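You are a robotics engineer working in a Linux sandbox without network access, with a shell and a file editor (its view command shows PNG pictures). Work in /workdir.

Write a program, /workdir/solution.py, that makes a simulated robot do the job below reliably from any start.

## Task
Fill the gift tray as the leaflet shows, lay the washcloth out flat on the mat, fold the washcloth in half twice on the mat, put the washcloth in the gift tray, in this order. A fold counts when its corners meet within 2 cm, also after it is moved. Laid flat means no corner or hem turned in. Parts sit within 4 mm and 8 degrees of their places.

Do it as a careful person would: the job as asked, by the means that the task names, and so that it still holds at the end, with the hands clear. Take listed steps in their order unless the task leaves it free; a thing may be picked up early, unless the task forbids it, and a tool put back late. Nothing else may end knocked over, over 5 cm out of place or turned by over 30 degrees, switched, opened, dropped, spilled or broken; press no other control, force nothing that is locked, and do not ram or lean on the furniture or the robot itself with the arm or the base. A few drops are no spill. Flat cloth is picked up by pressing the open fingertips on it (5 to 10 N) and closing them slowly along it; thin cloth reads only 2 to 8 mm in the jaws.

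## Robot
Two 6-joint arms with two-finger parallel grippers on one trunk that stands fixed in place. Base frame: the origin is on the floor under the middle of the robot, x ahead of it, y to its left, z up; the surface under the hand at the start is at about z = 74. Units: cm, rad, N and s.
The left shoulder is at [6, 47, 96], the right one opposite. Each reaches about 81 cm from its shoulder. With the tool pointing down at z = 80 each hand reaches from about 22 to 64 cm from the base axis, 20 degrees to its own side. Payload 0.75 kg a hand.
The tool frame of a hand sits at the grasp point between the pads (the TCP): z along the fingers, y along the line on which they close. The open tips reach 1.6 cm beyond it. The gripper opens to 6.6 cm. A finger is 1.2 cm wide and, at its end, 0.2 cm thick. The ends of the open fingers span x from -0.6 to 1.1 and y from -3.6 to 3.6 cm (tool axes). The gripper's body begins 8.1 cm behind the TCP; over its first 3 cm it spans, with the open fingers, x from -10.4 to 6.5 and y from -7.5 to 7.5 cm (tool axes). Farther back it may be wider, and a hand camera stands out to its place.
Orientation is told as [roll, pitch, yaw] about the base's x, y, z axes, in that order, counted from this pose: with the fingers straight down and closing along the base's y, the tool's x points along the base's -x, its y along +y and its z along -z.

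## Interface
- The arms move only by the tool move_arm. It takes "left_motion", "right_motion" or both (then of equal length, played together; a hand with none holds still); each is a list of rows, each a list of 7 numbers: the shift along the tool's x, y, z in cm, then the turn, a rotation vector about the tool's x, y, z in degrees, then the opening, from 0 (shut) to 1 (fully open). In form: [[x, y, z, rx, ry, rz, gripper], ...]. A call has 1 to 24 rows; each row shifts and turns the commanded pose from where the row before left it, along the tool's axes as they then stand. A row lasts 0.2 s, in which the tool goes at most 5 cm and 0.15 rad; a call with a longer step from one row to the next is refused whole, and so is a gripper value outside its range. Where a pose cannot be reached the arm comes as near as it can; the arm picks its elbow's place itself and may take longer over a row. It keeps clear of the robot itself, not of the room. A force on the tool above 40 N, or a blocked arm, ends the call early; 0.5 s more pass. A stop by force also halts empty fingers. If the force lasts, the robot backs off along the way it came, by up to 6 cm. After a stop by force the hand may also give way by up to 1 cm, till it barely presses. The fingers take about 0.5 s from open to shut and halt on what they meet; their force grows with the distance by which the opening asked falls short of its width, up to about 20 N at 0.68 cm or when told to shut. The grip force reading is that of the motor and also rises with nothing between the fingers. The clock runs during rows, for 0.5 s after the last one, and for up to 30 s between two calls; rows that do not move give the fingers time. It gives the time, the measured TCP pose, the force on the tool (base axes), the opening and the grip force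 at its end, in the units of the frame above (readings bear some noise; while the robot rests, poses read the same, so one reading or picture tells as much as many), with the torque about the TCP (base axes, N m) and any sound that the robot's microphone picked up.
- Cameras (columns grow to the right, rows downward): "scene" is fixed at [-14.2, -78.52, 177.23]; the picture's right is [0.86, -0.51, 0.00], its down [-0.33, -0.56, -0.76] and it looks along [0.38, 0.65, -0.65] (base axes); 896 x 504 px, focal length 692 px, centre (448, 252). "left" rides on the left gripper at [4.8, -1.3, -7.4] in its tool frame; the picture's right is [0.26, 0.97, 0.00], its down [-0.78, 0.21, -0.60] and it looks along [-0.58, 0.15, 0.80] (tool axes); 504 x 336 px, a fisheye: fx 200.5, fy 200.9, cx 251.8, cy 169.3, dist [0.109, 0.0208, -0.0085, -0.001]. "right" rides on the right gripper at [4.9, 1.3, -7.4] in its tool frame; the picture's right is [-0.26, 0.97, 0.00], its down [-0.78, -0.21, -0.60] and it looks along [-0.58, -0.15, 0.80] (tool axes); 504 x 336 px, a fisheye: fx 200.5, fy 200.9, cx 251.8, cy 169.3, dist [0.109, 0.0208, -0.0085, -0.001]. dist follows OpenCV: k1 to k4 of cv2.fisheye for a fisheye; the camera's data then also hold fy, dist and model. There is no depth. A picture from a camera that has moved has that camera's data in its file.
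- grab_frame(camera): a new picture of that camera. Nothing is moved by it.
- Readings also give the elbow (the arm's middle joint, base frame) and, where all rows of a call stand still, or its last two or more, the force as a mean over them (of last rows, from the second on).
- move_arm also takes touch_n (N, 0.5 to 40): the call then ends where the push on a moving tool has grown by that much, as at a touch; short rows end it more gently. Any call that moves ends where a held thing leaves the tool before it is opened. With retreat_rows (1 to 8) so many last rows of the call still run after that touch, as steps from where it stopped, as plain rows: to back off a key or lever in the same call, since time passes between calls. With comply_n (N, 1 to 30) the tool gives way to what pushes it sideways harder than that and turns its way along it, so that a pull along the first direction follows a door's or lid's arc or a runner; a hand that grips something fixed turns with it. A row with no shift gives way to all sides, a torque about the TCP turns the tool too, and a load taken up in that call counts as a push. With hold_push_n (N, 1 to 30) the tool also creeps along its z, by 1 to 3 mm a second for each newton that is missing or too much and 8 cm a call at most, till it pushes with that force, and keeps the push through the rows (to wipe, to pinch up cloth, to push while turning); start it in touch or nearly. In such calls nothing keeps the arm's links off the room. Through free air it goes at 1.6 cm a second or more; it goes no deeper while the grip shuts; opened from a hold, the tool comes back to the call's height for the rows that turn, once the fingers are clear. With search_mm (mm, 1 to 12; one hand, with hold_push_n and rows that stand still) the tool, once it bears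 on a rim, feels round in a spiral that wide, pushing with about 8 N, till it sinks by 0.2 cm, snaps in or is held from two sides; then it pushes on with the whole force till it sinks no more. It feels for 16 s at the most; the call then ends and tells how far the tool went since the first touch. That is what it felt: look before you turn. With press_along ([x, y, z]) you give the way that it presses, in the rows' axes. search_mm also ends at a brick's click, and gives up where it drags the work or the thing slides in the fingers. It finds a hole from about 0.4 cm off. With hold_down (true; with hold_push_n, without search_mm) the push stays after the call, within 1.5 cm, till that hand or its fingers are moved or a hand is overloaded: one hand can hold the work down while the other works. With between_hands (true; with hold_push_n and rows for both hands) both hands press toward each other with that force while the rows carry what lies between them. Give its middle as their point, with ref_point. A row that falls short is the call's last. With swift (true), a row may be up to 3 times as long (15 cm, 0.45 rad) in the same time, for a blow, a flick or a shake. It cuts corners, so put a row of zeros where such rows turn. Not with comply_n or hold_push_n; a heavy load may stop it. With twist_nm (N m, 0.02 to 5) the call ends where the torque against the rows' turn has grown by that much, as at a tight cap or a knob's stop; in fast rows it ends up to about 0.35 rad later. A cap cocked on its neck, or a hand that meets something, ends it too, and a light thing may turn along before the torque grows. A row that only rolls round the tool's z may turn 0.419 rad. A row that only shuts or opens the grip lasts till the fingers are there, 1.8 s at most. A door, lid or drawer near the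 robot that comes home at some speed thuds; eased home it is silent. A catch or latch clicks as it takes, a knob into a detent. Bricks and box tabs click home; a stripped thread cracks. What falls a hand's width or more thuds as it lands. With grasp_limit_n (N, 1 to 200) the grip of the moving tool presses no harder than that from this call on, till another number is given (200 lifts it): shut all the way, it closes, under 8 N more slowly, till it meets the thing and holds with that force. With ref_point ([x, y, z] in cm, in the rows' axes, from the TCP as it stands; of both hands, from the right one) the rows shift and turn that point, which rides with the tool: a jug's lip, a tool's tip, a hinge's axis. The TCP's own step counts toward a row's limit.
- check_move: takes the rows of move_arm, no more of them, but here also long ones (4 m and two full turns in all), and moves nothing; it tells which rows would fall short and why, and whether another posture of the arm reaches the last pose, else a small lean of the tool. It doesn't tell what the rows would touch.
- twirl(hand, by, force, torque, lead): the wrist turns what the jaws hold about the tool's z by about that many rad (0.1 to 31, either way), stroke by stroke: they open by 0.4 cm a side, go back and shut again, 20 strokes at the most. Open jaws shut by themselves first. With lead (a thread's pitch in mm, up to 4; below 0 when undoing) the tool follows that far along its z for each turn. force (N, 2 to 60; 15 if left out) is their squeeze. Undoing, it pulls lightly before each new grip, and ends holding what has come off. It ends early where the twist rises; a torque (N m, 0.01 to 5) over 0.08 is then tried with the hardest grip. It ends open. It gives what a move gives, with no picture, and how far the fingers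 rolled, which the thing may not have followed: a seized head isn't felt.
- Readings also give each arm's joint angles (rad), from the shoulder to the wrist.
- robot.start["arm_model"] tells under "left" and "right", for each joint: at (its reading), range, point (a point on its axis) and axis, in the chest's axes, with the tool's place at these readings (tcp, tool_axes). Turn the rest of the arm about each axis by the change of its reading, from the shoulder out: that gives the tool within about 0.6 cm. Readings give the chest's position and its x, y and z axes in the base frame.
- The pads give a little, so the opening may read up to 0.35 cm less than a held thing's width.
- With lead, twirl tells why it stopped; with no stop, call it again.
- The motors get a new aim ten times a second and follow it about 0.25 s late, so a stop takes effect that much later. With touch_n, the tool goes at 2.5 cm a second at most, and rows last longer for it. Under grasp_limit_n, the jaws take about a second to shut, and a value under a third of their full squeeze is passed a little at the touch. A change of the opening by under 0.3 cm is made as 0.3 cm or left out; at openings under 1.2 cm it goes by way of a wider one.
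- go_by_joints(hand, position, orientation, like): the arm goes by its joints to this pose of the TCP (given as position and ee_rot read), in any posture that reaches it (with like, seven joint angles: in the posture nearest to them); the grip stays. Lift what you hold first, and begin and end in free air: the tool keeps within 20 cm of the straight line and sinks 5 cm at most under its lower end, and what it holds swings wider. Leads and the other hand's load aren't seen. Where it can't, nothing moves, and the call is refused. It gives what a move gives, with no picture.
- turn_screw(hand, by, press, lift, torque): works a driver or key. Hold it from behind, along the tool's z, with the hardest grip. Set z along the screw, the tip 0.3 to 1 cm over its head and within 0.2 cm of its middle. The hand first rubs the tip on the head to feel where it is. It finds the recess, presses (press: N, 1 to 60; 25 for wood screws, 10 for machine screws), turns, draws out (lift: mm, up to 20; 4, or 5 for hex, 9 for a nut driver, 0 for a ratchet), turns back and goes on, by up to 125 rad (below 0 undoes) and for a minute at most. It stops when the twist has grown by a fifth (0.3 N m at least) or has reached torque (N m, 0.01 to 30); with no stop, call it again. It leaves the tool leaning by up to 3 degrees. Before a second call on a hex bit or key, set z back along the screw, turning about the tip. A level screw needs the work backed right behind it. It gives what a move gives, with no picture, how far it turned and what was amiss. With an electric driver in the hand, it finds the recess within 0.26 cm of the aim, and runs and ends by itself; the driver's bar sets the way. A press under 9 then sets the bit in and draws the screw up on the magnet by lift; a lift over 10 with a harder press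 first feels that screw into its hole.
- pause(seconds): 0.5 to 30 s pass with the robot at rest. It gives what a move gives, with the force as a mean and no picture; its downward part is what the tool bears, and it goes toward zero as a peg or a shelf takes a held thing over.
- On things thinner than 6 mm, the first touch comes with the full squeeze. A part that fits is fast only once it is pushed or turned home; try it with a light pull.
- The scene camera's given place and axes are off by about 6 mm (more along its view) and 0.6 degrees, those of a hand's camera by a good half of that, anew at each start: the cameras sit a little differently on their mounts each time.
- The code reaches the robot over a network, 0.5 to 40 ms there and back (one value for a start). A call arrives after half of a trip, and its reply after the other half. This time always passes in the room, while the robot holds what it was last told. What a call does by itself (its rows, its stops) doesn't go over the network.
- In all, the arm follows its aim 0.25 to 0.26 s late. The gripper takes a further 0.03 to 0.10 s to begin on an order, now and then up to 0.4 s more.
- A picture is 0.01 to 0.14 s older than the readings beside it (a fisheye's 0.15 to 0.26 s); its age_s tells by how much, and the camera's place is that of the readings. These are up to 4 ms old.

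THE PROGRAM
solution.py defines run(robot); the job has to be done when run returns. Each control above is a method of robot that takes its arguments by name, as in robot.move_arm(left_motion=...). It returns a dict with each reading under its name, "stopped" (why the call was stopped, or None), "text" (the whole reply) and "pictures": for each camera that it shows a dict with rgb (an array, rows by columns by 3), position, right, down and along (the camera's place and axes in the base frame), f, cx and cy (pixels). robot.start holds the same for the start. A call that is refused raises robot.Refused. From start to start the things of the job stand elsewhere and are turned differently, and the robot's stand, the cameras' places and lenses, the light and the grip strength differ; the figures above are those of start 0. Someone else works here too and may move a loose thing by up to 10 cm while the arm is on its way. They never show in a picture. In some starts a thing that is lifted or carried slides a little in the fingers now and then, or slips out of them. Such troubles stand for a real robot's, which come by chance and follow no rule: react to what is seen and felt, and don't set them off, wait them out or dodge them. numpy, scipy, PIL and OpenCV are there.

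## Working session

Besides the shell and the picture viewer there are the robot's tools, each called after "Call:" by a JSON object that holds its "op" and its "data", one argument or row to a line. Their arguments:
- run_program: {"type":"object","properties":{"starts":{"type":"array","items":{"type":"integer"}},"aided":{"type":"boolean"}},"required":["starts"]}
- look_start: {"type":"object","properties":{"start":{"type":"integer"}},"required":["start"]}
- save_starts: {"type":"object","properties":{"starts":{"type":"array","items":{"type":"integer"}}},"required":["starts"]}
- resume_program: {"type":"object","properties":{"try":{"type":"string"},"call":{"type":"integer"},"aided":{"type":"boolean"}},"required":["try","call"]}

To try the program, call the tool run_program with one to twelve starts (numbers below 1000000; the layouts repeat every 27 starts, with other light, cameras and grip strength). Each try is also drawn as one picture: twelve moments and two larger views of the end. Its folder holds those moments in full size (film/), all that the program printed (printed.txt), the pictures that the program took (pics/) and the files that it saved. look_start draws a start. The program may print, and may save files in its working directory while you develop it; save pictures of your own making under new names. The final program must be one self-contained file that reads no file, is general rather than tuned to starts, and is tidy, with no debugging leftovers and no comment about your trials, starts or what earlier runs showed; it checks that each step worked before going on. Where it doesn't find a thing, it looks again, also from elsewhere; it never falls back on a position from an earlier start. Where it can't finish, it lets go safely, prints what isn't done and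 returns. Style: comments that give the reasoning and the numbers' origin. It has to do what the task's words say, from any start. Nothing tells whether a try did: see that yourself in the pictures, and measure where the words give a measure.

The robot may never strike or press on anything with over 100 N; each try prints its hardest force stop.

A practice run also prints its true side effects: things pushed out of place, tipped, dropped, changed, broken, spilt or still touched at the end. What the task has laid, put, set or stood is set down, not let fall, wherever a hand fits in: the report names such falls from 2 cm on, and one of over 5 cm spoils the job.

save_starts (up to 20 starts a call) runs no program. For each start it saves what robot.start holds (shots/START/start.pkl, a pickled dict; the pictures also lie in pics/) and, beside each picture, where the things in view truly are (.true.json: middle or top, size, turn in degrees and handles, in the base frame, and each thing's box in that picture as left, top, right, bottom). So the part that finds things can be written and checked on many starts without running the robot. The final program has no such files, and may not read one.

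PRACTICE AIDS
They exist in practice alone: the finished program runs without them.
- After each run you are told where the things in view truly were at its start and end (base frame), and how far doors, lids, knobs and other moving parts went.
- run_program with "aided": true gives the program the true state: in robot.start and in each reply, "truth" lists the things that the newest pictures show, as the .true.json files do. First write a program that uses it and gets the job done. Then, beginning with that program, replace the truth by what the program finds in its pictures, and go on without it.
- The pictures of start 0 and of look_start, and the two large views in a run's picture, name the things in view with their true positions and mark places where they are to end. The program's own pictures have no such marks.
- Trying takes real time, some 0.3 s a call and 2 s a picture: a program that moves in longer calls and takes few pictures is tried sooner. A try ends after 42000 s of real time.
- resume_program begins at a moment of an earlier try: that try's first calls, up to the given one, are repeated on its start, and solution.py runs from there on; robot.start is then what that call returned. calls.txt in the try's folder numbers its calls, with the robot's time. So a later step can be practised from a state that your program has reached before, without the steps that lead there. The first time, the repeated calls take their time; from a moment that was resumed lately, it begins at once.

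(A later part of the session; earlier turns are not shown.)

```bash
cd /workdir; cat src/h_spread.py
```

```text
# ---------------------------------------------------------------------------
# Laying the cloth out flat
# ---------------------------------------------------------------------------

CLOTH_LAYER = 0.25   # one layer, as the jaws read it
HOVER = 11.0         # from this height the camera sees 4 cm round the fingertips' aim
PRESS = 0.8          # the arm gives by 1 cm to 8 N, so an aim this deep presses with 6 N
PINCH = 4.0          # the opening before a pinch; it takes up about half as much cloth


def tips_of(M):
    return apply(M, TIPS)


def level(v):
    return np.asarray(v) * (1, 1, 0)


class Pinch:
    """A way to pinch a tip: the hand's yaw and pose, how far inside the tip it aims,
    and how many layers lie there."""

    def __init__(self, tip, yaw, inset, layers, tool, cost):
        self.tip, self.yaw, self.inset, self.layers, self.tool, self.cost = tip, yaw, inset, layers, tool, cost


class Spreader(Packer):
    """Cloth that hangs from two points has true corners lowest, and they come to lie
    free when it is laid down trailing. Hung from two neighbouring corners it is a flat
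    sheet. So it is laid again and again, from the two tips that look most like these."""

    def cloth_centre(self):
        """Where the flat cloth is to lie: wholly on the mat, and else between the arms
        and 42 cm ahead, so that its near corners are clear of the robot's plate."""
        x, y = self.mat[:2, 3]
        return np.array([np.clip(42, x - 2.8, x + 2.4), np.clip(0, y - 3, y + 3), MAT_TOP])

    def clear_of_things(self, M, opening):
        """Inside the tray, whose place is known to 1 mm, the fingers may come nearer to things."""
        margin = 0.25 if self.in_tray(tips_of(M)) else 0.8
        return not self.clashes(M, hand_solids(opening, margin), self.obstacles())

    def in_tray(self, points):
        return (np.abs(apply(inv(self.things[TRAY].pose), points) - CLOTH_PLACE)[..., :2] < 10.3).all()

    def hands_meet(self, tools):
        """Whether the hands come within 2 cm, along the line between them, if one or both go to new poses."""
        left, right = (tools.get(arm, arm.tool) for arm in self.arms)
        across = unit(level((left - right)[:3, 3]))
        return (apply(left, HAND_CORNERS) @ across).min() - (apply(right, HAND_CORNERS) @ across).max() < 2

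    def go(self, paths, speed=25.0, **options):
        if not self.move_both(paths, speed, **options):
            raise Lost("a hand was stopped on its way")

    # ---- looking

    def see_cloth(self):
        """Pictures of the cloth's last place, from more sides till all its outline is seen."""
        centre, views = np.r_[self.cloth_at[:2], MAT_TOP], []
        arms = [arm for arm in self.arms if arm.side * centre[1] > -22]
        for arm in self.arms:
            self.rise(arm)
            if arm not in arms:
                self.make_way(arm, pose(centre))
        for turn, ahead in ((90, 0), (0, -10), (0, 9)):
            poses = {arm: arm.viewing(centre + (ahead, 8 * arm.side * (len(arms) - 1), 0), 38, -arm.side * turn, 15, 7)
                     for arm in arms}
            poses = {arm: M for arm, M in poses.items() if M is not None}
            if poses:
                self.go({arm: [M] for arm, M in poses.items()}, openings={arm: FULL_OPEN for arm in poses})
                views += [self.look(arm) for arm in poses]
                outline = Outline(views, ((14, centre[1] - 32), (72, centre[1] + 32)))
                if len(views) > 1 and outline.real.all():
                    break
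        return outline if views else None

    def find_cloth(self):
        """The cloth's outline. If it isn't where it was left, the whole table is searched."""
        for turn in (0, 60, None):
            outline = self.see_cloth()
            # Even heaped or folded twice it covers some 200 square cm.
            if outline and outline.area > 100 and outline.real.mean() > 0.8:
                self.cloth_at = outline.middle
                return outline
            if turn is not None:
                self.cloth_at = Outline(self.survey(turn), self.area()).middle
        raise Trouble("the washcloth was not found")

    def on_mat(self, corners):
        return np.abs(apply(inv(self.mat), corners)[:, :2]).max() < MAT_HALF

    def lies_flat(self, outline):
        """A corner that is turned in strays from the square, and a hem shortens two sides."""
        corners, stray = outline.box()
        sides = norm(corners - np.roll(corners, 1, axis=0))
        say("flat?", sides, round(stray, 2), round(outline.area), corners[:, :2].ravel())
        return outline.real.mean() > 0.9 and stray < 0.9 and np.abs(sides - CLOTH_SIDE).max() < 1.2

    # ---- pinching

    def pinch_pose(self, arm, point, yaw, opening=PINCH):
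        """The most upright pose with the fingertips on a point, or None. Both have to
        touch, so the hand may lean only about the line along which they close."""
        for tilt in sorted(range(-42, 43, 6), key=abs):
            M = Grip(point + UP * 0.6 * abs(np.sin(np.radians(tilt))), yaw + 90, 0, opening, tilt).tool
            if arm.can(raised(M, -PRESS), self.above(arm, M)) and self.clear_of_things(raised(M, 0.4), opening):
                # The wrist needs some roll left for the moves that follow.
                return M if abs(arm.solve(M)[5]) < 2.75 else None
        return None

    @staticmethod
    def above(arm, M):
        return arm.leaning(backed(M, HOVER))

    def ground(self, point, layers=0):
        """The place under a point on the mat, the table or the tray's floor, or on cloth that lies there."""
        floor = TABLE + TRAY_FLOOR if self.in_tray(point) else self.floor(point)
        return np.r_[point[:2], floor + layers * CLOTH_LAYER]

    def pinches(self, arm, tip, layers=1):
        """The ways in which a hand can pinch a tip, best first. Closing along the tip's
        direction, one finger stays outside and the other draws the tip up between them.
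        Closing across it, both have to stand on the cloth. After a miss they aim farther in.
        Of several layers they take the top one alone, if both stand well inside its edges."""
        found = []
        for turn in range(-180, 180, 30):
            across = abs(np.sin(np.radians(turn)))
            yaw, inset = bearing(tip.outward) + 90 + turn, 0.5 + 1.6 * across ** 2 + min(self.misses, 2)
            inset = inset if layers == 1 else 4.5 + across
            M = self.pinch_pose(arm, self.ground(tip.point - inset * tip.outward, layers), yaw)
            if M is not None:
                yaw = arm.azimuth(tip.point) + wrap(yaw - arm.azimuth(tip.point))
                found.append(Pinch(tip, yaw, inset, layers, M, 0.5 * across ** 2 + lean_of(M) / 120))
        return sorted(found, key=lambda pinch: pinch.cost)

    def press_and_close(self, targets, depth=PRESS):
        """Presses open fingertips on the cloth and shuts them; returns where they came down."""
        self.go({arm: [backed(M, 1.6)] for arm, M in targets.items()}, 15)
        self.go({arm: [backed(M, 0.9)] for arm, M in targets.items()}, 5)
        self.go({arm: [raised(M, -depth)] for arm, M in targets.items()}, 4, free=False)
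        places = {arm: tips_of(arm.tool) for arm in targets}
        forces = [arm.force.copy() for arm in targets]
        self.grip(list(targets), 0)
        say("pinch", *[f"{arm.name} off {places[arm] - tips_of(M)} F {f} w {arm.width} lean {lean_of(M):.0f}" for (arm, M), f in zip(targets.items(), forces)])
        return places

    def take_tip(self, arm, pinch):
        """From above a tip: sees where it now is, and pinches it."""
        before = pinch.tip
        outline = Outline([self.look(arm)], (before.point[:2] - 11, before.point[:2] + 11))
        # The other hand's pinch draws the cloth along by up to 4 cm. A mere hem is the last choice.
        found = [(norm(tip.point - before.point) + extra, tip) for extra, tips in ((0, outline.tips()), (3.5, outline.hems(0.6)))
                 for tip in tips if tip.outward @ before.outward > 0.5]
        distance, tip = min(found, key=lambda pair: pair[0], default=(np.inf, None))
        if distance > 5.5:
            raise Lost("the cloth's tip is no longer where it was")
        say("tip moved", (tip.point - before.point)[:2], np.round(tip.angles))
        M = self.pinch_pose(arm, self.ground(tip.point - pinch.inset * tip.outward, pinch.layers), pinch.yaw)
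        if M is None:
            options = [option for option in self.pinches(arm, tip, pinch.layers) if not self.hands_meet({arm: option.tool})]
            if not options:
                raise Lost("the cloth's tip is out of reach")
            M, pinch.yaw = options[0].tool, options[0].yaw
            self.go({arm: [self.above(arm, M)]})
        self.press_and_close({arm: M})
        if arm.width < CLOTH_LAYER / 2:
            self.misses += 1
            raise Lost(f"the {arm.name} hand missed the cloth")
        return tips_of(M)

    # ---- carrying

    @staticmethod
    def carrying(arm, point, yaw):
        """The most upright pose with the fingertips at a point, or as near as the plate allows."""
        M = arm.reaching(point, yaw, 0, TIPS)
        while arm.meets_plate(shifted(M, -0.5 * AHEAD)):
            M = shifted(M, 0.5 * AHEAD)
        return M

    def lay_paths(self, holds, end, way, length, drag):
        """Paths that lay down cloth which hangs so long, with the hands ending round a point.
        `holds` gives each hand's offset and yaw. The hands advance by `drag` more than they sink,
        most of it while the lowest hem lands, so that it is swept back and not turned under."""
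        steps = ((-length - drag, length + 2.5), (2.5 - length - drag / 3, length - 2.5), (-3, 3.2), (0, 1.0))
        return {arm: [self.carrying(arm, end + offset + along * way + height * UP, yaw) for along, height in steps]
                for arm, (offset, yaw) in holds.items()}

    def feasible(self, paths):
        return all(arm.can(*path) and all(self.clear_of_things(M, 3.0) for M in path[-2:]) for arm, path in paths.items())

    def release(self, arms, way=np.zeros(3), opening=3.0):
        """Opens the jaws and draws them off the way that the pinched part should fall."""
        self.grip(arms, opening)
        paths = {arm: [arm.leaning(shifted(arm.tool, way + height * UP), TIPS) for height in (2.5, 11)] for arm in arms}
        for arm, path in paths.items():
            if not arm.can(*path):
                path[:] = [backed(arm.tool, distance) for distance in (2.5, 11)]
        self.move_both(paths, 12)

    def put_down(self):
        """After a mishap, lowers whatever cloth the hands hold to the mat before they let go."""
        arms, centre, paths = [arm for arm in self.arms if arm.opening == 0], self.cloth_centre()[:2], {}
        for arm in arms:
            point = tips_of(arm.tool)
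            path = [self.carrying(arm, (*np.clip(point[:2], centre - (8, 14), centre + (8, 14)), z), -arm.side * 45)
                    for z in (point[2], MAT_TOP + 3)]
            if self.busy(arm) and point[2] > MAT_TOP + 5 and arm.can(*path):
                paths[arm] = path
        if paths:
            self.move_both(paths, 12)
        if arms:
            self.cloth_at = np.mean([tips_of(arm.tool) for arm in arms], axis=0)
            self.release(arms)

    # ---- laying it out with one hand

    def lane(self, arm):
        """Paths for trailing the cloth from one corner, 40 cm long, across free ground
        where both hands can reach it and as near to its place on the mat as that allows."""
        points, choices = self.obstacles()[::5, :2], []
        goal = self.cloth_centre()
        for x, y, turn in itertools.product((38, 41), np.arange(-12, 13, 3), (15, 30, 45)):
            way = heading(-arm.side * (90 + turn))
            end = np.array([x, y, MAT_TOP]) + 19 * way
            # The cloth is narrow at the hand, and 12 cm to either side farther back.
            room = min(cdist([(end - back * way)[:2]], points).min() - width for back, width in ((0, 4), (15, 11), (27, 12), (39, 5)))
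            choices.append((abs(y - goal[1] / 2) + turn / 10 + 3 * max(0.0, -room) + max(0.0, 31 - end[0]), len(choices), end, way))
        for _, _, end, way in sorted(choices):
            paths = self.lay_paths({arm: (0, -arm.side * 45)}, end, way, 37.5, 2)
            if self.feasible(paths):
                return paths, end, way
        raise Trouble("there is no room to lay the washcloth down")

    def lay_from_one(self, arm, pinch):
        paths, end, way = self.lane(arm)
        self.make_way(self.other(arm), pose((0, -arm.side * 30, 0)))
        self.go({arm: [self.above(arm, pinch.tool)]}, openings={arm: PINCH})
        point = self.take_tip(arm, pinch)
        # Straight up at first, so that the cloth is not dragged over its neighbours.
        heights = (3, 24, 41) if self.in_tray(point) else (3, 24)
        self.go({arm: [self.carrying(arm, point + UP * height, pinch.yaw) for height in heights]}, 15)
        self.cloth_at, self.held = end - 19 * way, [end]
        self.go(paths, 16)
        self.release([arm], way)

    # ---- laying it out with both hands

    def pair_score(self, outline, first, second):
        """How much two tips look like neighbouring corners that have not just been tried."""
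        distance = norm(first.point - second.point)
        crooked = min(sum(outline.bulge(a.index, b.index)) for a, b in ((first, second), (second, first)))
        hem = np.exp(-((distance - 29) / 3) ** 2 - (crooked / 3.5) ** 2)
        tried = sum(any(norm(tip.point - point) < 6 for point in self.held) for tip in (first, second))
        return (first.squareness + second.squareness + hem - 0.08 * max(0.0, 25 - distance, distance - 31)
                - (0, 0.15, 1.5)[tried])

    def best_pair(self, outline, tips, options):
        """Pinches for both hands, or None. The tips are to end side by side, and a hand that
        turns against that swing would leave a twist in the cloth."""
        best, chosen = 0.0, None
        pairs = [(self.pair_score(outline, left, right), left, right) for left, right in itertools.permutations(tips, 2)
                 if 19 < norm(left.point - right.point) < 38 and (left.point - right.point)[1] > -6]
        for score, left, right in sorted(pairs, key=lambda pair: -pair[0]):
            swing = wrap(90 - bearing(left.point - right.point))
            if score <= best:
                break
            for pinches in itertools.product(options(self.left, left), options(self.right, right)):
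                twists = sum(abs(pinch.yaw + swing + 90 * arm.side) > 90 for arm, pinch in zip(self.arms, pinches))
                value = score - sum(pinch.cost for pinch in pinches) / 2 - 0.25 * twists - abs(swing) / 400
                if value > best and not self.hands_meet({arm: pinch.tool for arm, pinch in zip(self.arms, pinches)}):
                    best, chosen = value, pinches
        say("pair", round(best, 2), *[f"{p.tip.point[:2]} sq {p.tip.squareness:.2f} cost {p.cost:.2f}" for p in chosen or ()])
        return chosen

    def abreast(self, middle, span, swing=0.0, yaws=None):
        """Both hands side by side round a point, their line turned by so many degrees."""
        return {arm: [self.carrying(arm, middle + arm.side * span / 2 * heading(90 + swing),
                                    yaws[arm] if yaws else -45 * arm.side)] for arm in self.arms}

    def span(self):
        return norm(tips_of(self.left.tool) - tips_of(self.right.tool))

    def stretch(self, middle, span):
        """Draws the hands apart till they fall short by 0.8 cm, which takes 3 N."""
        while span < 33 and self.span() > span - 0.8:
            span = max(span + 2.0, 23.0)
            self.go(self.abreast(middle, span), 8, free=False)
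            say("stretch", round(span, 1), round(self.span(), 2), self.left.force, self.right.force, self.left.width, self.right.width)
        return self.span() - 0.2

    def lay_from_two(self, pinches):
        pinches, points = dict(zip(self.arms, pinches)), {}
        self.go({arm: [self.above(arm, pinch.tool)] for arm, pinch in pinches.items()}, openings={arm: PINCH for arm in pinches})
        self.held = [pinch.tip.point for pinch in pinches.values()]
        # The tip that is harder to reach comes first, before it is drawn farther away.
        for arm, pinch in sorted(pinches.items(), key=lambda item: -lean_of(item[1].tool)):
            points[arm] = self.take_tip(arm, pinch)
            # A little slack lets the other pinch draw the cloth its way.
            slack = 1.2 * unit(pinches[self.other(arm)].tip.point - points[arm])
            self.go({arm: [self.carrying(arm, points[arm] + slack + 3 * UP, pinch.yaw)]}, 10)
        line = level(points[self.left] - points[self.right])
        centre, span, swing = self.cloth_centre(), norm(line) - 1.2, wrap(bearing(line) - 90)
        start, top = sum(points.values()) / 2, centre + (-18, 0, 34)
        halfway = self.abreast((start + top) / 2 + 4 * UP, span, swing / 2,
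                               {arm: (pinch.yaw - 45 * arm.side) / 2 for arm, pinch in pinches.items()})
        self.go({arm: halfway[arm] + path for arm, path in self.abreast(top, min(span, 33)).items()}, 16)
        span = self.stretch(top, min(span, 33))
        way = AHEAD
        holds = {arm: (arm.side * span / 2 * heading(90), -45 * arm.side) for arm in self.arms}
        # The pinches have taken up 2.4 cm of the cloth.
        length = CLOTH_SIDE - 2.4
        end = centre + (length - CLOTH_SIDE / 2) * way
        self.cloth_at, self.held = centre, [end + offset + 2 * way for offset, _ in holds.values()]
        self.go(self.lay_paths(holds, end, way, length, 5), 14, free=False)
        self.release(self.arms, way)

    def lay_again(self, outline, tips, afresh=False, layers=1):
        """Lays the cloth down anew: from two of some tips if it can, or else from one.
        `afresh` asks for one that is no corner, since cloth that hangs from there opens."""
        known = {}

        def options(arm, tip):
            if (arm, tip.index) not in known:
                known[arm, tip.index] = self.pinches(arm, tip, layers)
            return known[arm, tip.index]

        pair = None if afresh else self.best_pair(outline, tips, options)
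        if pair:
            return self.lay_from_two(pair)
        tips = tips + outline.hems(8)
        for tip in sorted(tips, key=lambda tip: self.chance.uniform(0, 0.3 + self.misses) + tip.squareness * (1 if afresh else -1)):
            for arm in sorted(self.arms, key=lambda arm: -arm.side * tip.point[1]):
                if options(arm, tip):
                    say("one hand", arm.name, tip.point[:2], round(tip.squareness, 2))
                    return self.lay_from_one(arm, options(arm, tip)[0])
        raise Trouble("the washcloth lies out of reach")
```

```bash
cd /workdir; cat src/i_fold.py src/j_job.py
```

```text
# ---------------------------------------------------------------------------
# Folding the cloth
# ---------------------------------------------------------------------------

# The half that comes to lie on top has the shorter way, so the first fold's line lies a little
# nearer to it, and it slants by half of SKEW, since moving a fold moves its edge twice as far.
FOLD_SHIFT, FOLD_SKEW = -0.5, 0.55


def middles_of(corners):
    return (corners + np.roll(corners, 1, axis=0)) / 2


class Folder(Spreader):
    """The first fold is made by pinching the cloth on the fold's line and lifting it, so that
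    both halves hang down equally long, and laying it down trailing. That leaves a strip across
    the mat, open toward the robot. The second fold lays its near end on its far one."""

    def __init__(self, robot):
        super().__init__(robot)
        self.cloth_at, self.held, self.misses = None, [], 0
        self.chance = np.random.default_rng(0)
        self.layers, self.open_corners = None, []

    def easiest_pinch(self, arm, point, closing, opening=PINCH):
        """Of the two yaws that close along a direction, the one with the more upright pose."""
        azimuth = arm.azimuth(point)
        yaws = sorted((azimuth + wrap(bearing(closing) + turn - azimuth) for turn in (90, -90)), key=lambda yaw: abs(yaw - azimuth))
        found = [(self.pinch_pose(arm, point, yaw, opening), yaw) for yaw in yaws]
        return min(((M, yaw) for M, yaw in found if M is not None), key=lambda pair: lean_of(pair[0]), default=None)

    def still_there(self, view, corners):
        """Whether a picture shows the cloth's edges within 0.8 cm of a figure's sides."""
        x, y, z, dx, dy, _ = polyline(corners, 1.0).T
        points, outward = np.c_[x, y, z], 0.8 * np.c_[dy, -dx, 0 * z]
        shown = (view.at(view.clear, points + outward) > 0.99) & (view.at(view.clear, points - outward) > 0.99)
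        right = view.at(view.mask("cloth"), points - outward) - view.at(view.mask("cloth"), points + outward) > 0.5
        say("still there", shown.sum(), right[shown].mean() if shown.any() else None)
        return shown.any() and right[shown].mean() > 0.6

    def pinch_on(self, targets, corners, opening=PINCH, depth=PRESS):
        self.go({arm: [self.above(arm, M)] for arm, M in targets.items()}, openings={arm: opening for arm in targets})
        if not self.still_there(self.look(next(iter(targets))), corners):
            raise Lost("the washcloth is no longer where it was")
        return self.press_and_close(targets, depth)

    def side_pinches(self, corners):
        """Poses and yaws for pinching both side hems on the line of the first fold, or None."""
        middles, plan = middles_of(corners), {}
        for arm in self.arms:
            k = np.argmax(arm.side * middles[:, 1])
            inward = unit(middles[k - 2] - middles[k])
            shift = FOLD_SHIFT + (FOLD_SKEW if arm is self.folding_arm() else -FOLD_SKEW)
            point = np.r_[(middles[k] + 1.5 * inward + shift * AHEAD)[:2], MAT_TOP + CLOTH_LAYER]
            plan[arm] = self.easiest_pinch(arm, point, np.cross(inward, UP))
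        return plan if all(plan.values()) else None

    def take_sides(self, corners):
        """Pinches both side hems; returns the middle, span, swing and yaws of the hold."""
        plan = self.side_pinches(corners)
        self.pinch_on({arm: M for arm, (M, _) in plan.items()}, corners)
        if min(arm.width for arm in self.arms) < CLOTH_LAYER:
            raise Lost("a hand missed the washcloth")
        left, right = (tips_of(M) for M, _ in plan.values())
        return (left + right) / 2, norm(left - right), wrap(bearing(left - right) - 90), {arm: yaw for arm, (_, yaw) in plan.items()}

    def slide(self, corners):
        """Slides the flat cloth to its place; it is stiff enough to be pushed."""
        middle, span, swing, yaws = self.take_sides(corners)
        self.cloth_at, self.held = self.cloth_centre(), []
        start = self.abreast(middle + 0.7 * UP, span, swing, yaws)
        end = self.abreast(self.cloth_at + 0.9 * UP, span, 0, {arm: yaw - swing for arm, yaw in yaws.items()})
        self.go({arm: start[arm] + end[arm] for arm in self.arms}, 5, free=False)
        self.release(self.arms)

    def spread(self):
        """Returns the corners of the cloth, once it lies flat on the mat."""
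        best, stalled, slides = 0.0, 0, 0
        for _ in range(30):
            outline = self.find_cloth()
            corners = outline.box()[0]
            flat = self.lies_flat(outline) and self.side_pinches(corners)
            if flat and self.on_mat(corners):
                return corners
            best, stalled = (outline.area, 0) if outline.area > best + 30 else (best, stalled + 1)
            try:
                slides = slides + 1 if flat and slides < 2 else 0
                if slides:
                    self.slide(corners)
                else:
                    self.lay_again(outline, outline.tips(), stalled > 3 and best < 780)
                    self.misses = 0
                    if stalled > 3:
                        best, stalled = 0.0, 0
            except Lost as reason:
                say("LOST", reason)
                self.put_down()
        raise Trouble("the washcloth could not be laid out flat")

    def folding_arm(self):
        """The hand that makes the second fold, from its own side."""
        return self.nearest(self.mat[:3, 3])

    def fold_once(self, corners):
        middle, span, swing, yaws = self.take_sides(corners)
        length = CLOTH_SIDE / 2 - PINCH / 2
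        lifts = [self.abreast(middle + height * UP, span, swing, yaws) for height in (3, length + 3)]
        self.go({arm: lifts[0][arm] + lifts[1][arm] for arm in self.arms}, 12, free=False)
        # The strip ends as near to the folding hand as the mat and the robot's plate allow.
        x, y = self.mat[:2, 3]
        end = np.array([max(44, x - 2.5), np.clip(6.5 * self.folding_arm().side, y - 3.2, y + 3.2), MAT_TOP])
        holds = {arm: (arm.side * span / 2 * heading(90), yaws[arm] - swing) for arm in self.arms}
        self.cloth_at = end - 6 * AHEAD
        self.go(self.lay_paths(holds, end, AHEAD, length, 7), 12, free=False)
        self.release(self.arms, AHEAD)

    # ---- seeing how the corners lie

    def in_sight(self, eye, points):
        """For each of some points, whether none of the known things hides it."""
        frames = [(inv(thing.pose), part.solid) for thing in self.known() for part in thing.shape.parts]
        return np.all([entry(apply(M, eye), apply(M, points) - apply(M, eye), solid) > 1 for M, solid in frames], axis=0)

    def eyeing(self, arm, eye, corner):
        """A pose with the camera at a place and a corner in free view, or None. Corners
        float by up to 3.5 cm, and the hand stays above that."""
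        around = np.array([corner.at(*offset) for offset in itertools.product((-3.5, 1), (-3.5, 1), (0, 3))])
        lens, found = arm.mount()[:3, 3], []
        leans = itertools.product((15, 30, 45), (bearing(corner.point - eye), arm.azimuth(eye)))
        for (tilt, lean), yaw in itertools.product([(0, 0), *leans], range(0, 360, 20)):
            M = arm.hand(eye, yaw, tilt, lean, lens)
            if apply(M, HAND_CORNERS)[:, 2].min() > corner.point[2] + 4.5:
                view = arm.view.moved_to(M)
                if view.at(view.clear, around).min() > 0.99:
                    # The lens is sharpest in the middle, and turning the wrist takes time.
                    turn = norm(rotvec(M[:3, :3].T @ arm.tool[:3, :3]))
                    found.append((norm(view.project(corner.point) - view.centre) / 100 + tilt / 60 + turn / 2, len(found), M))
        return next((M for _, _, M in sorted(found) if arm.can(M) and self.clear_of_things(raised(M, -1), FULL_OPEN)), None)

    def glance(self, arms, corner, offset):
        """A picture of a corner from an offset, by the first hand that can take it, or None.
        The eye comes nearer, and then looks more steeply, where the reach or the tray is in its way."""
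        edges = [corner.at(*point, 0.3) for point in ((0, 0), (-2.5, 0), (0, -2.5))]
        for slant, arm, scale in itertools.product(((1, 1), (1, 0.5), (0.5, 1), (0.5, 0.5)), arms, (1, 0.7)):
            eye = corner.at(*scale * np.r_[slant, 1] * offset)
            M = self.eyeing(arm, eye, corner) if not any(offset[:2]) or self.in_sight(eye, edges).all() else None
            if M is not None:
                self.travel(arm, M, FULL_OPEN)
                return self.look(arm)
        return None

    def inspect(self, corner, offsets):
        """Looks at a corner from above and then from low down, for the guesses to be fitted to."""
        arms = sorted(self.arms, key=lambda arm: -arm.side * corner.point[1])
        view = self.glance(arms, corner, (0, 0, 18))
        if view is None:
            raise Lost("the washcloth's corners are out of sight")
        sights = [corner.follow(view)]
        views = [self.glance(arms, corner, (*offset, 14)) for offset in offsets]
        self.layers.sights[corner.stage] = sights + list(filter(None, map(corner.sight, filter(None, views))))

    def measure(self, stages, way, out, length):
        """Finds the folded cloth, checks its size and notes its open corners, which are
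        to face `out`, and along `way` or, at the strip's near end, against it."""
        outline = self.find_cloth()
        corners = outline.box()[0]
        sides = corners - np.roll(corners, 1, axis=0)
        R = spin(np.average([wrap(bearing(side) - bearing(way), 90) for side in sides], weights=norm(sides)))
        way, out = R @ way, R @ out
        self.open_corners = []
        for stage in stages:
            first = -way if stage == NEAR_END else way
            self.open_corners.append(Corner(stage, self.ground(corners[np.argmax(corners @ (first + out))]), first, out))
        size = np.ptp(outline.points @ np.c_[way, out], axis=0)
        say("size", size, round(outline.area), bearing(way).round())
        # The corners' spread of up to 2 cm adds to a side, and the bulge of a fold takes 1 cm off.
        if np.abs(size - (length + 0.7, CLOTH_SIDE / 2 + 0.7)).max() > 2.3 or outline.area < 0.8 * size.prod():
            raise Lost("the washcloth is not folded in half")
        return outline

    def judge(self, least):
        self.layers.sift()
        say("odds", self.layers.odds())
        if self.layers.odds() < least:
            raise Lost("the washcloth's corners do not meet")

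    def check_strip(self, least):
        self.layers = Layers(self.chance)
        self.measure((FAR_END, NEAR_END), -self.folding_arm().side * heading(90), -AHEAD, CLOTH_SIDE)
        for corner in self.open_corners:
            self.inspect(corner, ((0, -16), (0, 14)))
        self.judge(least)

    def check_packet(self, stage, way, out, least):
        """Seen from inside, the top corner stands out most; from outside, the bottom one."""
        outline = self.measure((stage,), way, out, CLOTH_SIDE / 2)
        if not (self.in_tray(outline.points) if stage == IN_TRAY else self.on_mat(outline.points)):
            raise Lost("the washcloth does not lie in its place")
        self.inspect(*self.open_corners, [(offset, offset) for offset in (-11, -20, 8, 17)])
        self.judge(least)

    # ---- the second fold

    @staticmethod
    def scooping(arm, point, inward, tilt, yaw=None):
        """A pose whose jaws close along a direction, with the fingers tilted that way."""
        if yaw is None:
            yaw = arm.azimuth(point) + wrap(bearing(inward) + 90 - arm.azimuth(point), 180)
        return arm.leaning(arm.hand(point, yaw, tilt, bearing(inward), TIPS), TIPS)

    @staticmethod
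    def bearing_down(arm, M, opening):
        """A pose lowered till the lower fingertip presses on the mat with about 10 N. Against
        a table the arm gives 1 cm to 22 N at 45 cm from its shoulder, and to 10 N at 58 cm."""
        lowest = apply(M, [[x, side * opening / 2, TIP] for x in (-0.1, 0.9) for side in (1, -1)])[:, 2].min()
        depth = np.clip(0.45 * (norm((M[:3, 3] - arm.shoulder)[:2]) / 45) ** 3, 0.35, 0.9)
        return raised(M, MAT_TOP - depth - lowest)

    def fold_again(self):
        """Scoops up both layers at the strip's near end, with the outer finger on the mat, and
        lays them on the far end. All is measured from the middle between a corner's layers."""
        arm, (far, near), opening, tilt = self.folding_arm(), self.open_corners, 4.6, 11
        other, way, out = self.other(arm), far.first, far.second
        self.rise(arm)
        self.go({arm: [self.scooping(arm, near.at(-2, -2, 12), way, 0)], other: [other.viewing(far.point, 30, -other.side * 60, 12, 5)]},
                openings={arm: opening, other: FULL_OPEN})
        start = self.layers.middle(near, self.look(arm))
        point = start + (opening / 2 - 1.17) * way - 4.86 * out
        M = self.scooping(arm, point, way, tilt)
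        self.stage("before", start=start, d=way, h=-out)
        self.go({arm: [raised(M, 3.0)]}, 15)
        self.go({arm: [raised(M, 2.0)]}, 5)
        self.go({arm: [self.bearing_down(arm, M, opening)]}, 4, free=False)
        self.stage("pressed")
        self.grip(arm, 0)
        self.go({arm: [self.scooping(arm, point + way + 4.5 * UP, way, tilt)]}, 8)
        self.stage("lifted")
        if arm.width < 1.5 * CLOTH_LAYER:
            raise Lost("the pinch did not take both layers")
        # The pinch has drawn the strip along by about 2 cm.
        far.point = far.at(-2, 0, 0)
        goal = self.layers.middle(far, self.look(other))
        self.stage("goal", goal=goal)
        self.make_way(other, pose(goal))
        # The pinched part unrolls by 4 cm when it is let go, and by less from a thick, short pinch.
        end = goal - (4.08 - 3.3 * max(0.0, arm.width - 0.7)) * way - 4.67 * out
        arc = [self.scooping(arm, end + along * way + height * UP, way, 0)
               for along, height in ((-16.8, 7.5), (-11.3, 10), (-4.8, 9), (-1.4, 5.7), (0, 2.6))]
        self.go({arm: arc[:-1]}, 9)
        self.go({arm: arc[-1:]}, 5)
        self.stage("down")
        self.cloth_at, self.open_corners = far.at(-7.5, -7.5, 0), [far]
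        self.release([arm], way, 3.5)
        self.stage("released")
        return way, out

    def unfold(self):
        """Lays the folded cloth out anew, by its top layer at the open corners."""
        corners, self.open_corners, self.held = self.open_corners, [], []
        outline = self.find_cloth()
        tips = [tip for tip in outline.tips() if any(norm(tip.point - corner.point) < 5 for corner in corners)]
        if tips and outline.area < 0.65 * CLOTH_SIDE ** 2:
            self.lay_again(outline, tips, layers=4 // len(corners))

    def stage(self, *a, **k):
        pass


# ---------------------------------------------------------------------------
# Putting the folded cloth into the tray, and the job as a whole
# ---------------------------------------------------------------------------

# The packet is gripped at one open edge, so far inside the open corner along and across that
# edge. Once it is laid down again, the fingertips are so far from its middle.
PACKET_GRIP, PACKET_MIDDLE = np.array([-4.0, -2.2]), np.array([2.6, 5.7])
# The fingertips' way along that edge's direction, their height and their tilt. They rise over
# the packet, so that it is not dragged, and come down trailing it, so that nothing turns under.
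PACKET_LIFT = ((-1, 3.2, 25), (-3.8, 6.3, 20), (-10, 11, 10), (-10.5, 16, 5))
PACKET_LAY = ((-12.7, 16.5, 5), (-10.9, 11.5, 10), (-3.8, 6.3, 20), (-1, 3.2, 25), (0, 1.5, 25))
PACKET_HANG = 17.5   # from the grip to the farthest corner


class Worker(Folder):

    def packet_path(self, point, out, yaw, steps):
        return [self.scooping(self.right, point + along * out + height * UP, -out, tilt, yaw) for along, height, tilt in steps]

    def roll_on(self, path):
        """The right wrist's widest roll on a path; None if it is out of reach or passes the roll's end."""
        rolls = [self.right.solve(M)[5] for M in path] if self.right.can(*path) else None
        return np.abs(rolls).max() if rolls and np.ptp(rolls) < 2 else None

    def tray_lays(self, corner, yaw):
        """For a grip with some yaw, the ways to lay the packet into the tray, as cost, path and
        the directions that the open edges then face. The open corner is best seen if it points
        away from the insert and to where the hand can go."""
        tray, found = self.things[TRAY].pose, []
        centre = apply(tray, CLOTH_PLACE)
        for turn in (0, 180, -90):
            change = yaw_of(tray) + turn - bearing(corner.second)
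            way, out = spin(change) @ corner.first, spin(change) @ corner.second
            path = self.packet_path(centre + PACKET_MIDDLE @ (way, out), out, yaw + change, PACKET_LAY)
            roll = self.roll_on(path + [shifted(path[-1], 2 * out + UP)])
            if roll is not None and all(self.clear_of_things(M, 4.5 if M is path[-1] else 1.5) for M in path):
                eye = centre + 17 * (way + out)
                awkward = max(0.0, 22 - eye[0], norm((eye - self.right.shoulder)[:2]) - 52) / 5 + 2 * (way @ tray[:3, 1] > 0.5)
                found.append((roll / 4 + awkward, path, way, out))
        return found

    def take_packet(self, corner):
        """Scoops up all four layers; returns the hand's yaw. The jaws close by steps while the hand
        tilts, so that the outer finger stays on the mat and the inner one does not ruck the top layer."""
        arm, out, plans = self.right, corner.second, []
        for yaw in bearing(out) + np.array([90, -90]):
            path = self.packet_path(corner.at(*PACKET_GRIP, 0), out, yaw, ((0, -1, 12), (0, -1, 26)) + PACKET_LIFT)
            above = arm.viewing(corner.at(-1, -1, 0), 21, yaw, 0, 5)
            roll = None if above is None else self.roll_on([above] + path)
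            if roll is not None:
                plans += [(cost + roll / 4 + 5 * (roll > 2.85), yaw, above) for cost, *_ in self.tray_lays(corner, yaw)]
        if not plans:
            raise Lost("the washcloth cannot be carried to the tray")
        _, yaw, above = min(plans, key=lambda plan: plan[0])
        self.travel(arm, above, 5.6)
        corner.follow(self.look(arm))
        point = corner.at(*PACKET_GRIP, 0)
        self.stage("cbefore", arm)
        self.go({arm: self.packet_path(point, out, yaw, ((0, 7, 12), (0, 3.6, 12)))}, 15)
        self.go({arm: self.packet_path(point, out, yaw, ((0, 2.6, 12),))}, 5)
        for opening, tilt in ((5.6, 12), (3.7, 17), (2.0, 26)):
            M = self.bearing_down(arm, self.scooping(arm, point, -out, tilt, yaw), opening)
            self.move_both({arm: [M]}, 4, {arm: opening}, free=False)
        self.grip(arm, 0)
        self.stage("cshut", arm)
        if arm.width < 3.2 * CLOTH_LAYER:
            raise Lost("the pinch did not take all four layers")
        self.go({arm: self.packet_path(point, out, yaw, PACKET_LIFT)}, 12)
        self.stage("chang", arm)
        return yaw

    def tray_stayed(self, view):
        """Whether bare ground begins within 1.2 cm of each wall that shows past the hanging cloth."""
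        ground, clear = view.mask("table") | view.mask("mat"), view.clear & ~view.mask("cloth")
        corners = apply(self.things[TRAY].pose, rectangle(0, 0, *TRAY.size[:2], TRAY_RIM))
        for start, end in zip(corners, np.roll(corners, -1, axis=0)):
            outer, inner = (np.linspace(start, end, 20)[2:-2] + side * np.cross(unit(end - start), UP) for side in (1.2, -1.2))
            shown = (np.minimum(view.at(clear, outer), view.at(clear, inner)) > 0.99) & self.in_sight(view.eye, outer)
            right = view.at(ground, outer) - view.at(ground, inner) > 0.5
            say("wall", shown.sum(), right[shown].sum())
            if shown.sum() > 5 and right[shown].mean() < 0.3:
                return False
        return True

    def over_tray(self, corner, yaw):
        """Brings the hanging packet over the gifts to where it is to come down; returns that lay."""
        arm, lays = self.right, self.tray_lays(corner, yaw)
        if not lays:
            raise Lost("the tray is out of reach")
        _, path, way, out = min(lays, key=lambda lay: lay[0])
        height = self.top(self.things[TRAY]) + PACKET_HANG
        self.go({arm: [arm.leaning(raised(M, height - tips_of(M)[2]), TIPS) for M in (arm.tool, path[0])]}, 15)
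        return path, way, out

    def put_in_tray(self):
        """Returns the directions that the packet's open edges face in the tray."""
        arm, (corner,), tray = self.right, self.open_corners, self.things[TRAY]
        yaw = self.take_packet(corner)
        path, way, out = self.over_tray(corner, yaw)
        if not self.tray_stayed(self.look(arm)):
            self.find(tray)
            path, way, out = self.over_tray(corner, yaw)
        self.go({arm: path}, 10)
        self.stage("claid", arm)
        self.cloth_at = apply(tray.pose, CLOTH_PLACE)
        self.release([arm], 1.5 * out, 4.5)
        self.stage("cdone", arm)
        return way, out

    def do_cloth(self):
        """Cloth does not fold the same way twice. So it is unfolded and done again till its corners
        are likely to meet in the tray, and the more often it has been done, the less is asked."""
        self.cloth_at, self.cloth_points = self.cloth_points.mean(0), np.zeros((0, 3))
        for least in (0.8, 0.8, 0.8, 0.7, 0.7, 0.6, 0.5, 0.3, 0, 0):
            try:
                if self.open_corners:
                    self.unfold()
                self.fold_once(self.spread())
                self.check_strip(0.3 * least)
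                self.check_packet(ON_MAT, *self.fold_again(), 0.6 * least)
                return self.check_packet(IN_TRAY, *self.put_in_tray(), least)
            except Lost as reason:
                say("LOST", reason)
                self.put_down()
        raise Trouble("the washcloth could not be folded and put into the tray")
```

```bash
cd /workdir; cat dev/e13.py dev/log.py dev/xc.py dev/build.sh
```

```text
# ---- whole job with inspection, and nudge experiments ----
LIMIT = {False: 690, True: 880}
FULL = [12, 7, 4, 21, 23]; ORDER = [1, 10, 13, 26] + FULL
class TimeUp(Exception): pass
def cloth_truth():
    w = LOG.truth['washcloth']; return apply(G, w['own_corners']), w['lies_open']
def report(tag, **k):
    C, o = cloth_truth(); LOG.note('state', name=tag, C=C, open=o, B=apply(G, LOG.truth['washcloth']['corners']), centre=apply(G, LOG.truth['washcloth']['centre']), **k); return C
def gaps(C): return np.sort(cdist(C[:, :2], C[:, :2])[np.triu_indices(4, 1)]).round(2)
_see = Spreader.see_cloth
def see_cloth(self):
    if LOG.time > self.limit and not self.late: raise TimeUp()
    n = LOG.n; o = _see(self); LOG.note('outline', first=n, points=o.points, real=o.real, truth=cloth_truth()); report('seen'); return o
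Spreader.see_cloth = see_cloth
Folder.late = False
def stage(self, tag, arm=None, **k):
    arm = arm or self.folding_arm(); report(tag, tip=tips_of(arm.tool), w=arm.width, F=arm.force, lean=round(lean_of(arm.tool)), **k)
Folder.stage = stage
_inspect = Folder.inspect
def inspect(self, corner, offsets):
    n = LOG.n; _inspect(self, corner, offsets); report('inspect', first=n, stage=corner.stage, point=corner.point, axes=corner.axes, sights=self.layers.sights[corner.stage], order=self.order)
Folder.inspect = inspect
_judge = Folder.judge
def judge(self, least):
    _judge(self, least); report('judged', odds=self.layers.odds(), guess=[c.mean(0) for c in Layers.corners(self.layers.luck)], stages=list(self.layers.sights))
Folder.judge = judge
def press_shift(p, tag, plan, z, pinch, **k):
    """plan: arm -> (point, closing, shift)"""
    opening = 2.4 if pinch else 3.0; poses = {}
    for arm, (point, closing, shift) in plan.items():
        found = p.easiest_pinch(arm, np.r_[point[:2], MAT_TOP + 0.5], closing, opening)
        if found is None: say('no nudge pose'); return
        poses[arm] = raised(found[0], z - 0.5)
    def st(name): report('nudge', kind=tag, phase=name, z=z, pinch=pinch, order=p.order, tips={a.name: tips_of(a.tool) for a in plan}, F={a.name: a.force for a in plan}, w={a.name: a.width for a in plan}, shift={a.name: v[2] for a, v in plan.items()}, near=p.folding_arm().name, **k)
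    p.go({a: [raised(M, 5.0 - z)] for a, M in poses.items()}, 20, openings={a: opening for a in plan}); st('before')
    p.go({a: [raised(M, 1.3), M] for a, M in poses.items()}, 5, free=False); st('pressed')
    if pinch:
        p.grip(list(plan), 0); st('shut')
        p.go({a: [raised(M, 1.7), shifted(M, plan[a][2] + 1.7 * UP), shifted(M, plan[a][2] + 1.0 * UP)] for a, M in poses.items()}, 4, free=False); st('shifted')
        p.grip(list(plan), 2.4)
    else:
        p.go({a: [shifted(M, plan[a][2])] for a, M in poses.items()}, 2, free=False); st('shifted')
    p.go({a: [raised(a.tool, 5.0 - z)] for a in plan}, 8); st('done')
STRIP = [(2.5, 1.2, 0), (10, 0.6, 0), (2.5, 0.6, 0), (11, -0.1, 1), (4.0, 0.9, 0), (10, 0.1, 0), (2.5, 0.1, 0)]
def nudge_strip(p, count, first):
    far, near = p.open_corners; way, out = far.first, far.second; arm = p.folding_arm(); other = p.other(arm)
    p.rise(arm); p.rise(other); p.go({a: [p.carrying(a, c.at(-4, -8, 11), 0)] for a, c in ((arm, near), (other, far))})
    for k in range(count):
        C = cloth_truth()[0][p.order]; a, b = (C[3] - C[0]) @ out, (C[2] - C[1]) @ out
        goal = np.array([(1.05, -1.0), (0.2, -1.2), (1.0, 0.2), (1.9, -0.2)][(count - 1 - k) % 2 * (1 + (k + first) // 2 % 3)])
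        miss = np.clip(goal - (a, b), -2, 2); miss = np.array([[26, 4], [4, 26]]) / 30 @ miss
        c, z, pinch = STRIP[(first + k) % len(STRIP)]
        plan = {h: ((C[i] + C[j]) / 2 + s * 4 * way - (15.2 - c) * out, way, d * out) for h, i, j, s, d in ((arm, 0, 3, 1, miss[0]), (other, 1, 2, -1, miss[1]))}
        press_shift(p, 'strip', plan, z, pinch, c=c, way=way, out=out)
    for a in p.arms: p.rise(a)
PACKET = [(0, 2.3, 0), (1, 1.6, 0), (0, 1.5, 0), (1, 1.0, 0), (1, 0.4, 1)]
def nudge_packet(p, count, first):
    (corner,) = p.open_corners; way, out = corner.first, corner.second; arm = p.nearest(corner.at(-7, -7, 0))
    p.rise(p.other(arm)); p.travel(arm, p.carrying(arm, corner.at(-7, -7, 11), 0))
    for k in range(count):
        C = cloth_truth()[0][p.order]; c, z, pinch = PACKET[(first + k) % len(PACKET)]; mean = C.mean(0)
        if c == 0:
            d = (C[1] + C[2] - C[0] - C[3]) @ way / 2; plan = {arm: (mean - 12 * way - 7.5 * out, out, np.sign(d) * np.clip(abs(d), 0.8, 1.8) * way)}
        else:
            d = level(C[1:].mean(0) - C[0]); plan = {arm: (C[0] - 4 * way - 4 * out, out if abs(d @ way) > abs(d @ out) else way, unit(d) * np.clip(norm(d), 0.8, 1.8))}
        press_shift(p, 'packet', plan, z, pinch, c=c, way=way, out=out)
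    p.rise(arm)
def carry_on_mat(p):
    (corner,) = p.open_corners; arm = p.right; out = corner.second
    p.tray_lays = lambda corner, yaw: [(0, None, None, None)]
    try: yaw = p.take_packet(corner)
    finally: del p.tray_lays
    p.go({arm: p.packet_path(corner.at(*PACKET_GRIP, 0), out, yaw, PACKET_LAY)}, 10); p.stage('claid', arm)
    p.release([arm], 1.5 * out, 4.5); p.stage('cdone', arm); inside = p.in_tray; p.in_tray = lambda points: np.ndim(points) > 1 or inside(points)
    try: p.check_packet(IN_TRAY, corner.first, out, 0)
    finally: del p.in_tray
def cloth_main(p, lay):
    count = ORDER.index(lay) if lay in ORDER else lay; full = lay in FULL; p.limit = LIMIT[full]
    for turn in itertools.count():
        try:
            p.late = False
            if p.open_corners: say('UNFOLD'); p.unfold()
            corners = p.spread(); C = report('FLAT'); p.late = True
            # order: near lower (outer top), far lower (outer bottom), far upper, near upper
            side = p.folding_arm().side; p.order = [int(np.argmax(C[:, :2] @ v)) for v in ((1, side), (1, -side), (-1, -side), (-1, side))]
            if full and turn: return
            p.fold_once(corners); report('fold1'); p.check_strip(0)
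            if not full or count % 2 == 0:
                nudge_strip(p, 4 if full else 7, 2 * count + 3 * turn)
                if not full and turn == 0: continue
                p.check_strip(0)
            way, out = p.fold_again(); p.check_packet(ON_MAT, way, out, 0); LOG.grab_frame(camera='scene')
            if full:
                way, out = p.put_in_tray(); LOG.grab_frame(camera='scene'); p.check_packet(IN_TRAY, way, out, 0); audit(p, 'cloth')
            else:
                carry_on_mat(p); nudge_packet(p, 5, count + turn); p.measure((ON_MAT,), way, out, CLOTH_SIDE / 2)
        except Lost as e:
            say('LOST', e); p.put_down()
def main(robot):
    global G
    p = Worker(robot); p.mat, views = calibrate(p); lay = layout()
    LOG.note('cal', mat=p.mat, errors={a.name: a.errors for a in p.arms}, mounts={a.name: a.mounts for a in p.arms})
    G = p.mat @ inv(upright(*LOG.truth['mat']['top'], 0))
    p.take_stock(views); audit(p, 'stock')
    if lay in FULL: p.fill_tray(); audit(p, 'filled')
    else: p.persist(p.things[TRAY], p.clear_mat)
    p.cloth_at = p.cloth_points.mean(0); p.cloth_points = np.zeros((0, 3))
    try: cloth_main(p, lay)
    except TimeUp: pass
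run = logged(main)


# ---- development only: logging wrapper ----
import pickle, traceback, time
np.set_printoptions(precision=2, suppress=True, linewidth=200)
class Logged:
    def __init__(s, robot):
        s.r = robot; s.start = robot.start; s.Refused = robot.Refused; s.log = [('start', {}, robot.start)]
        s.truth = {a['name'] + ('_goal' if 'top' in a and a['name'] == 'gift tray' else ''): a for a in robot.start.get('truth') or []}
        s.time = 0; s.n = 0
    def __getattr__(s, name):
        f = getattr(s.r, name)
        def g(**k):
            r = f(**k); s.n += 1; s.log.append((name, k, r)); s.time = r.get('time', s.time)
            for a in r.get('truth') or []:
                s.truth[a['name'] + ('_goal' if 'top' in a and a['name'] == 'gift tray' else '')] = a
            if r.get('stopped'): s.note('say', text='STOP ' + str(r['stopped']))
            if 'out of reach' in r['text']: s.note('say', text='SHORT ' + str([l for l in r['text'].split(chr(10)) if 'out of reach' in l]))
            return r
        return g
    def note(s, tag, **k): s.log.append(('note', dict(tag=tag, n=s.n, time=s.time, **k), {}))
    def save(s): pickle.dump(s.log, open('log.pkl', 'wb'))
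LOG = None
_look = Body.look
def _logged_look(self, arm):
    v = _look(self, arm)
    LOG.note('view', arm=arm.name, q=v.q, errors=arm.errors.copy(), mounts=list(arm.mounts), width=arm.width, camera=v.camera, tool=v.tool, colour=self.table_colour[arm.name])
    return v
Body.look = _logged_look
def say(*a): LOG.note('say', text=' '.join(map(str, a)))
def logged(main):
    def run(robot):
        global LOG
        LOG = Logged(robot); t0 = time.time()
        try: main(LOG)
        except Exception as e: LOG.note('say', text=traceback.format_exc()); print('EXC', repr(e))
        finally:
            LOG.save(); print('sim', LOG.time, 'real', round(time.time() - t0), 'cpu', round(time.process_time()))
    return run
def TP(name):
    a = LOG.truth[name]; return upright(*a['centre'], a.get('yaw', 0))
# ---- shared aided helpers ----
LAYOUT = {(37.8,-21.3):0,(40.0,-38.2):1,(42.8,-43.3):2,(38.8,-28.6):3,(55.7,-30.6):4,(45.0,-24.3):5,(36.4,-34.5):6,(44.0,-43.5):7,(47.2,-35.2):8,(44.5,-37.8):9,(44.6,-36.6):10,(34.9,-35.0):11,(55.2,-41.1):12,(52.0,-37.7):13,(40.7,-28.6):14,(43.8,-26.4):15,(46.8,-44.6):16,(45.4,-29.7):17,(37.3,-45.2):18,(37.4,-45.6):19,(45.6,-44.9):20,(45.2,-51.8):21,(45.4,-45.3):22,(44.0,-23.1):23,(54.1,-34.1):24,(39.1,-32.8):25,(44.0,-46.5):26}
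def layout():
    c = LOG.truth['gift tray']['centre'][:2]
    return LAYOUT[min(LAYOUT, key=lambda k: norm(np.array(k) - c))]
def near(yaw, to, period=180): return to + wrap(yaw - to, period)
def viewing(arm, point, distance, yaw, tilt=0.0, ahead=8.0):
    point = np.array(point, float)
    for t in range(int(tilt), 80, 3):
        M = arm.hand(point, yaw, t)
        d = M[:3, :3] @ np.array([-np.sin(np.radians(ahead)), 0, np.cos(np.radians(ahead))])
        M[:3, 3] = point - distance * d - M[:3, :3] @ arm.mount()[:3, 3]
        if arm.solve(M) is not None: return M
    raise Trouble('no view')
def start_aided(robot):
    global G, MAT
    b = Body(robot); MAT, views = calibrate(b)
    LOG.note('cal', mat=MAT, errors={a.name: a.errors for a in b.arms}, mounts={a.name: a.mounts for a in b.arms})
    G = MAT @ inv(upright(*LOG.truth['mat']['top'], 0))
    return b
def scene(b, tag, show=True):
    if b.moved: b.pause()
    b.robot.grab_frame(camera='scene'); w = LOG.truth['washcloth']; LOG.note('scene', name=tag)
    C = apply(G, w['own_corners'])
    if show: say(tag, (C - MAT[:3, 3]).round(1).tolist(), w['lies_open'])
    return C
TN={'tray':'gift tray','insert':'wooden insert','candle':'lavender candle','bottle':'bath salts bottle','lip balm':'lip balm','soap':'honey soap','card':'gift card','card rest':'card rest'}
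def tpose(name):
    a = LOG.truth[TN[name]]; return G @ upright(*a['centre'], a['yaw']) @ pose((0, 0, -a['size'][2] / 2))
def audit(p, tag):
    o = []
    for t in p.known():
        if TN[t.name] in LOG.truth:
            e = to_six(inv(tpose(t.name)) @ t.pose); o.append(f'{t.name[:6]} {e[0]:.2f},{e[1]:.2f},{e[2]:.2f},{np.degrees(e[5]):.0f}d')
    say('audit', tag, ' | '.join(o))
_refit = Bench.refit
def refit(self, thing, view, *a):
    ok = _refit(self, thing, view, *a)
    if TN[thing.name] in LOG.truth and LOG.truth[TN[thing.name]].get('tilt', 0) < 3:
        e = to_six(inv(tpose(thing.name)) @ thing.pose); say('   vs truth', e[:3], round(np.degrees(e[5]), 1))
    return ok
Bench.refit = refit
#!/bin/bash
cd /workdir; cat src/[a-y]_*.py dev/log.py dev/xc.py "$@" > solution.py; python3 -c "import ast;ast.parse(open('solution.py').read())" && python3 -m pyflakes solution.py 2>/dev/null | head
```

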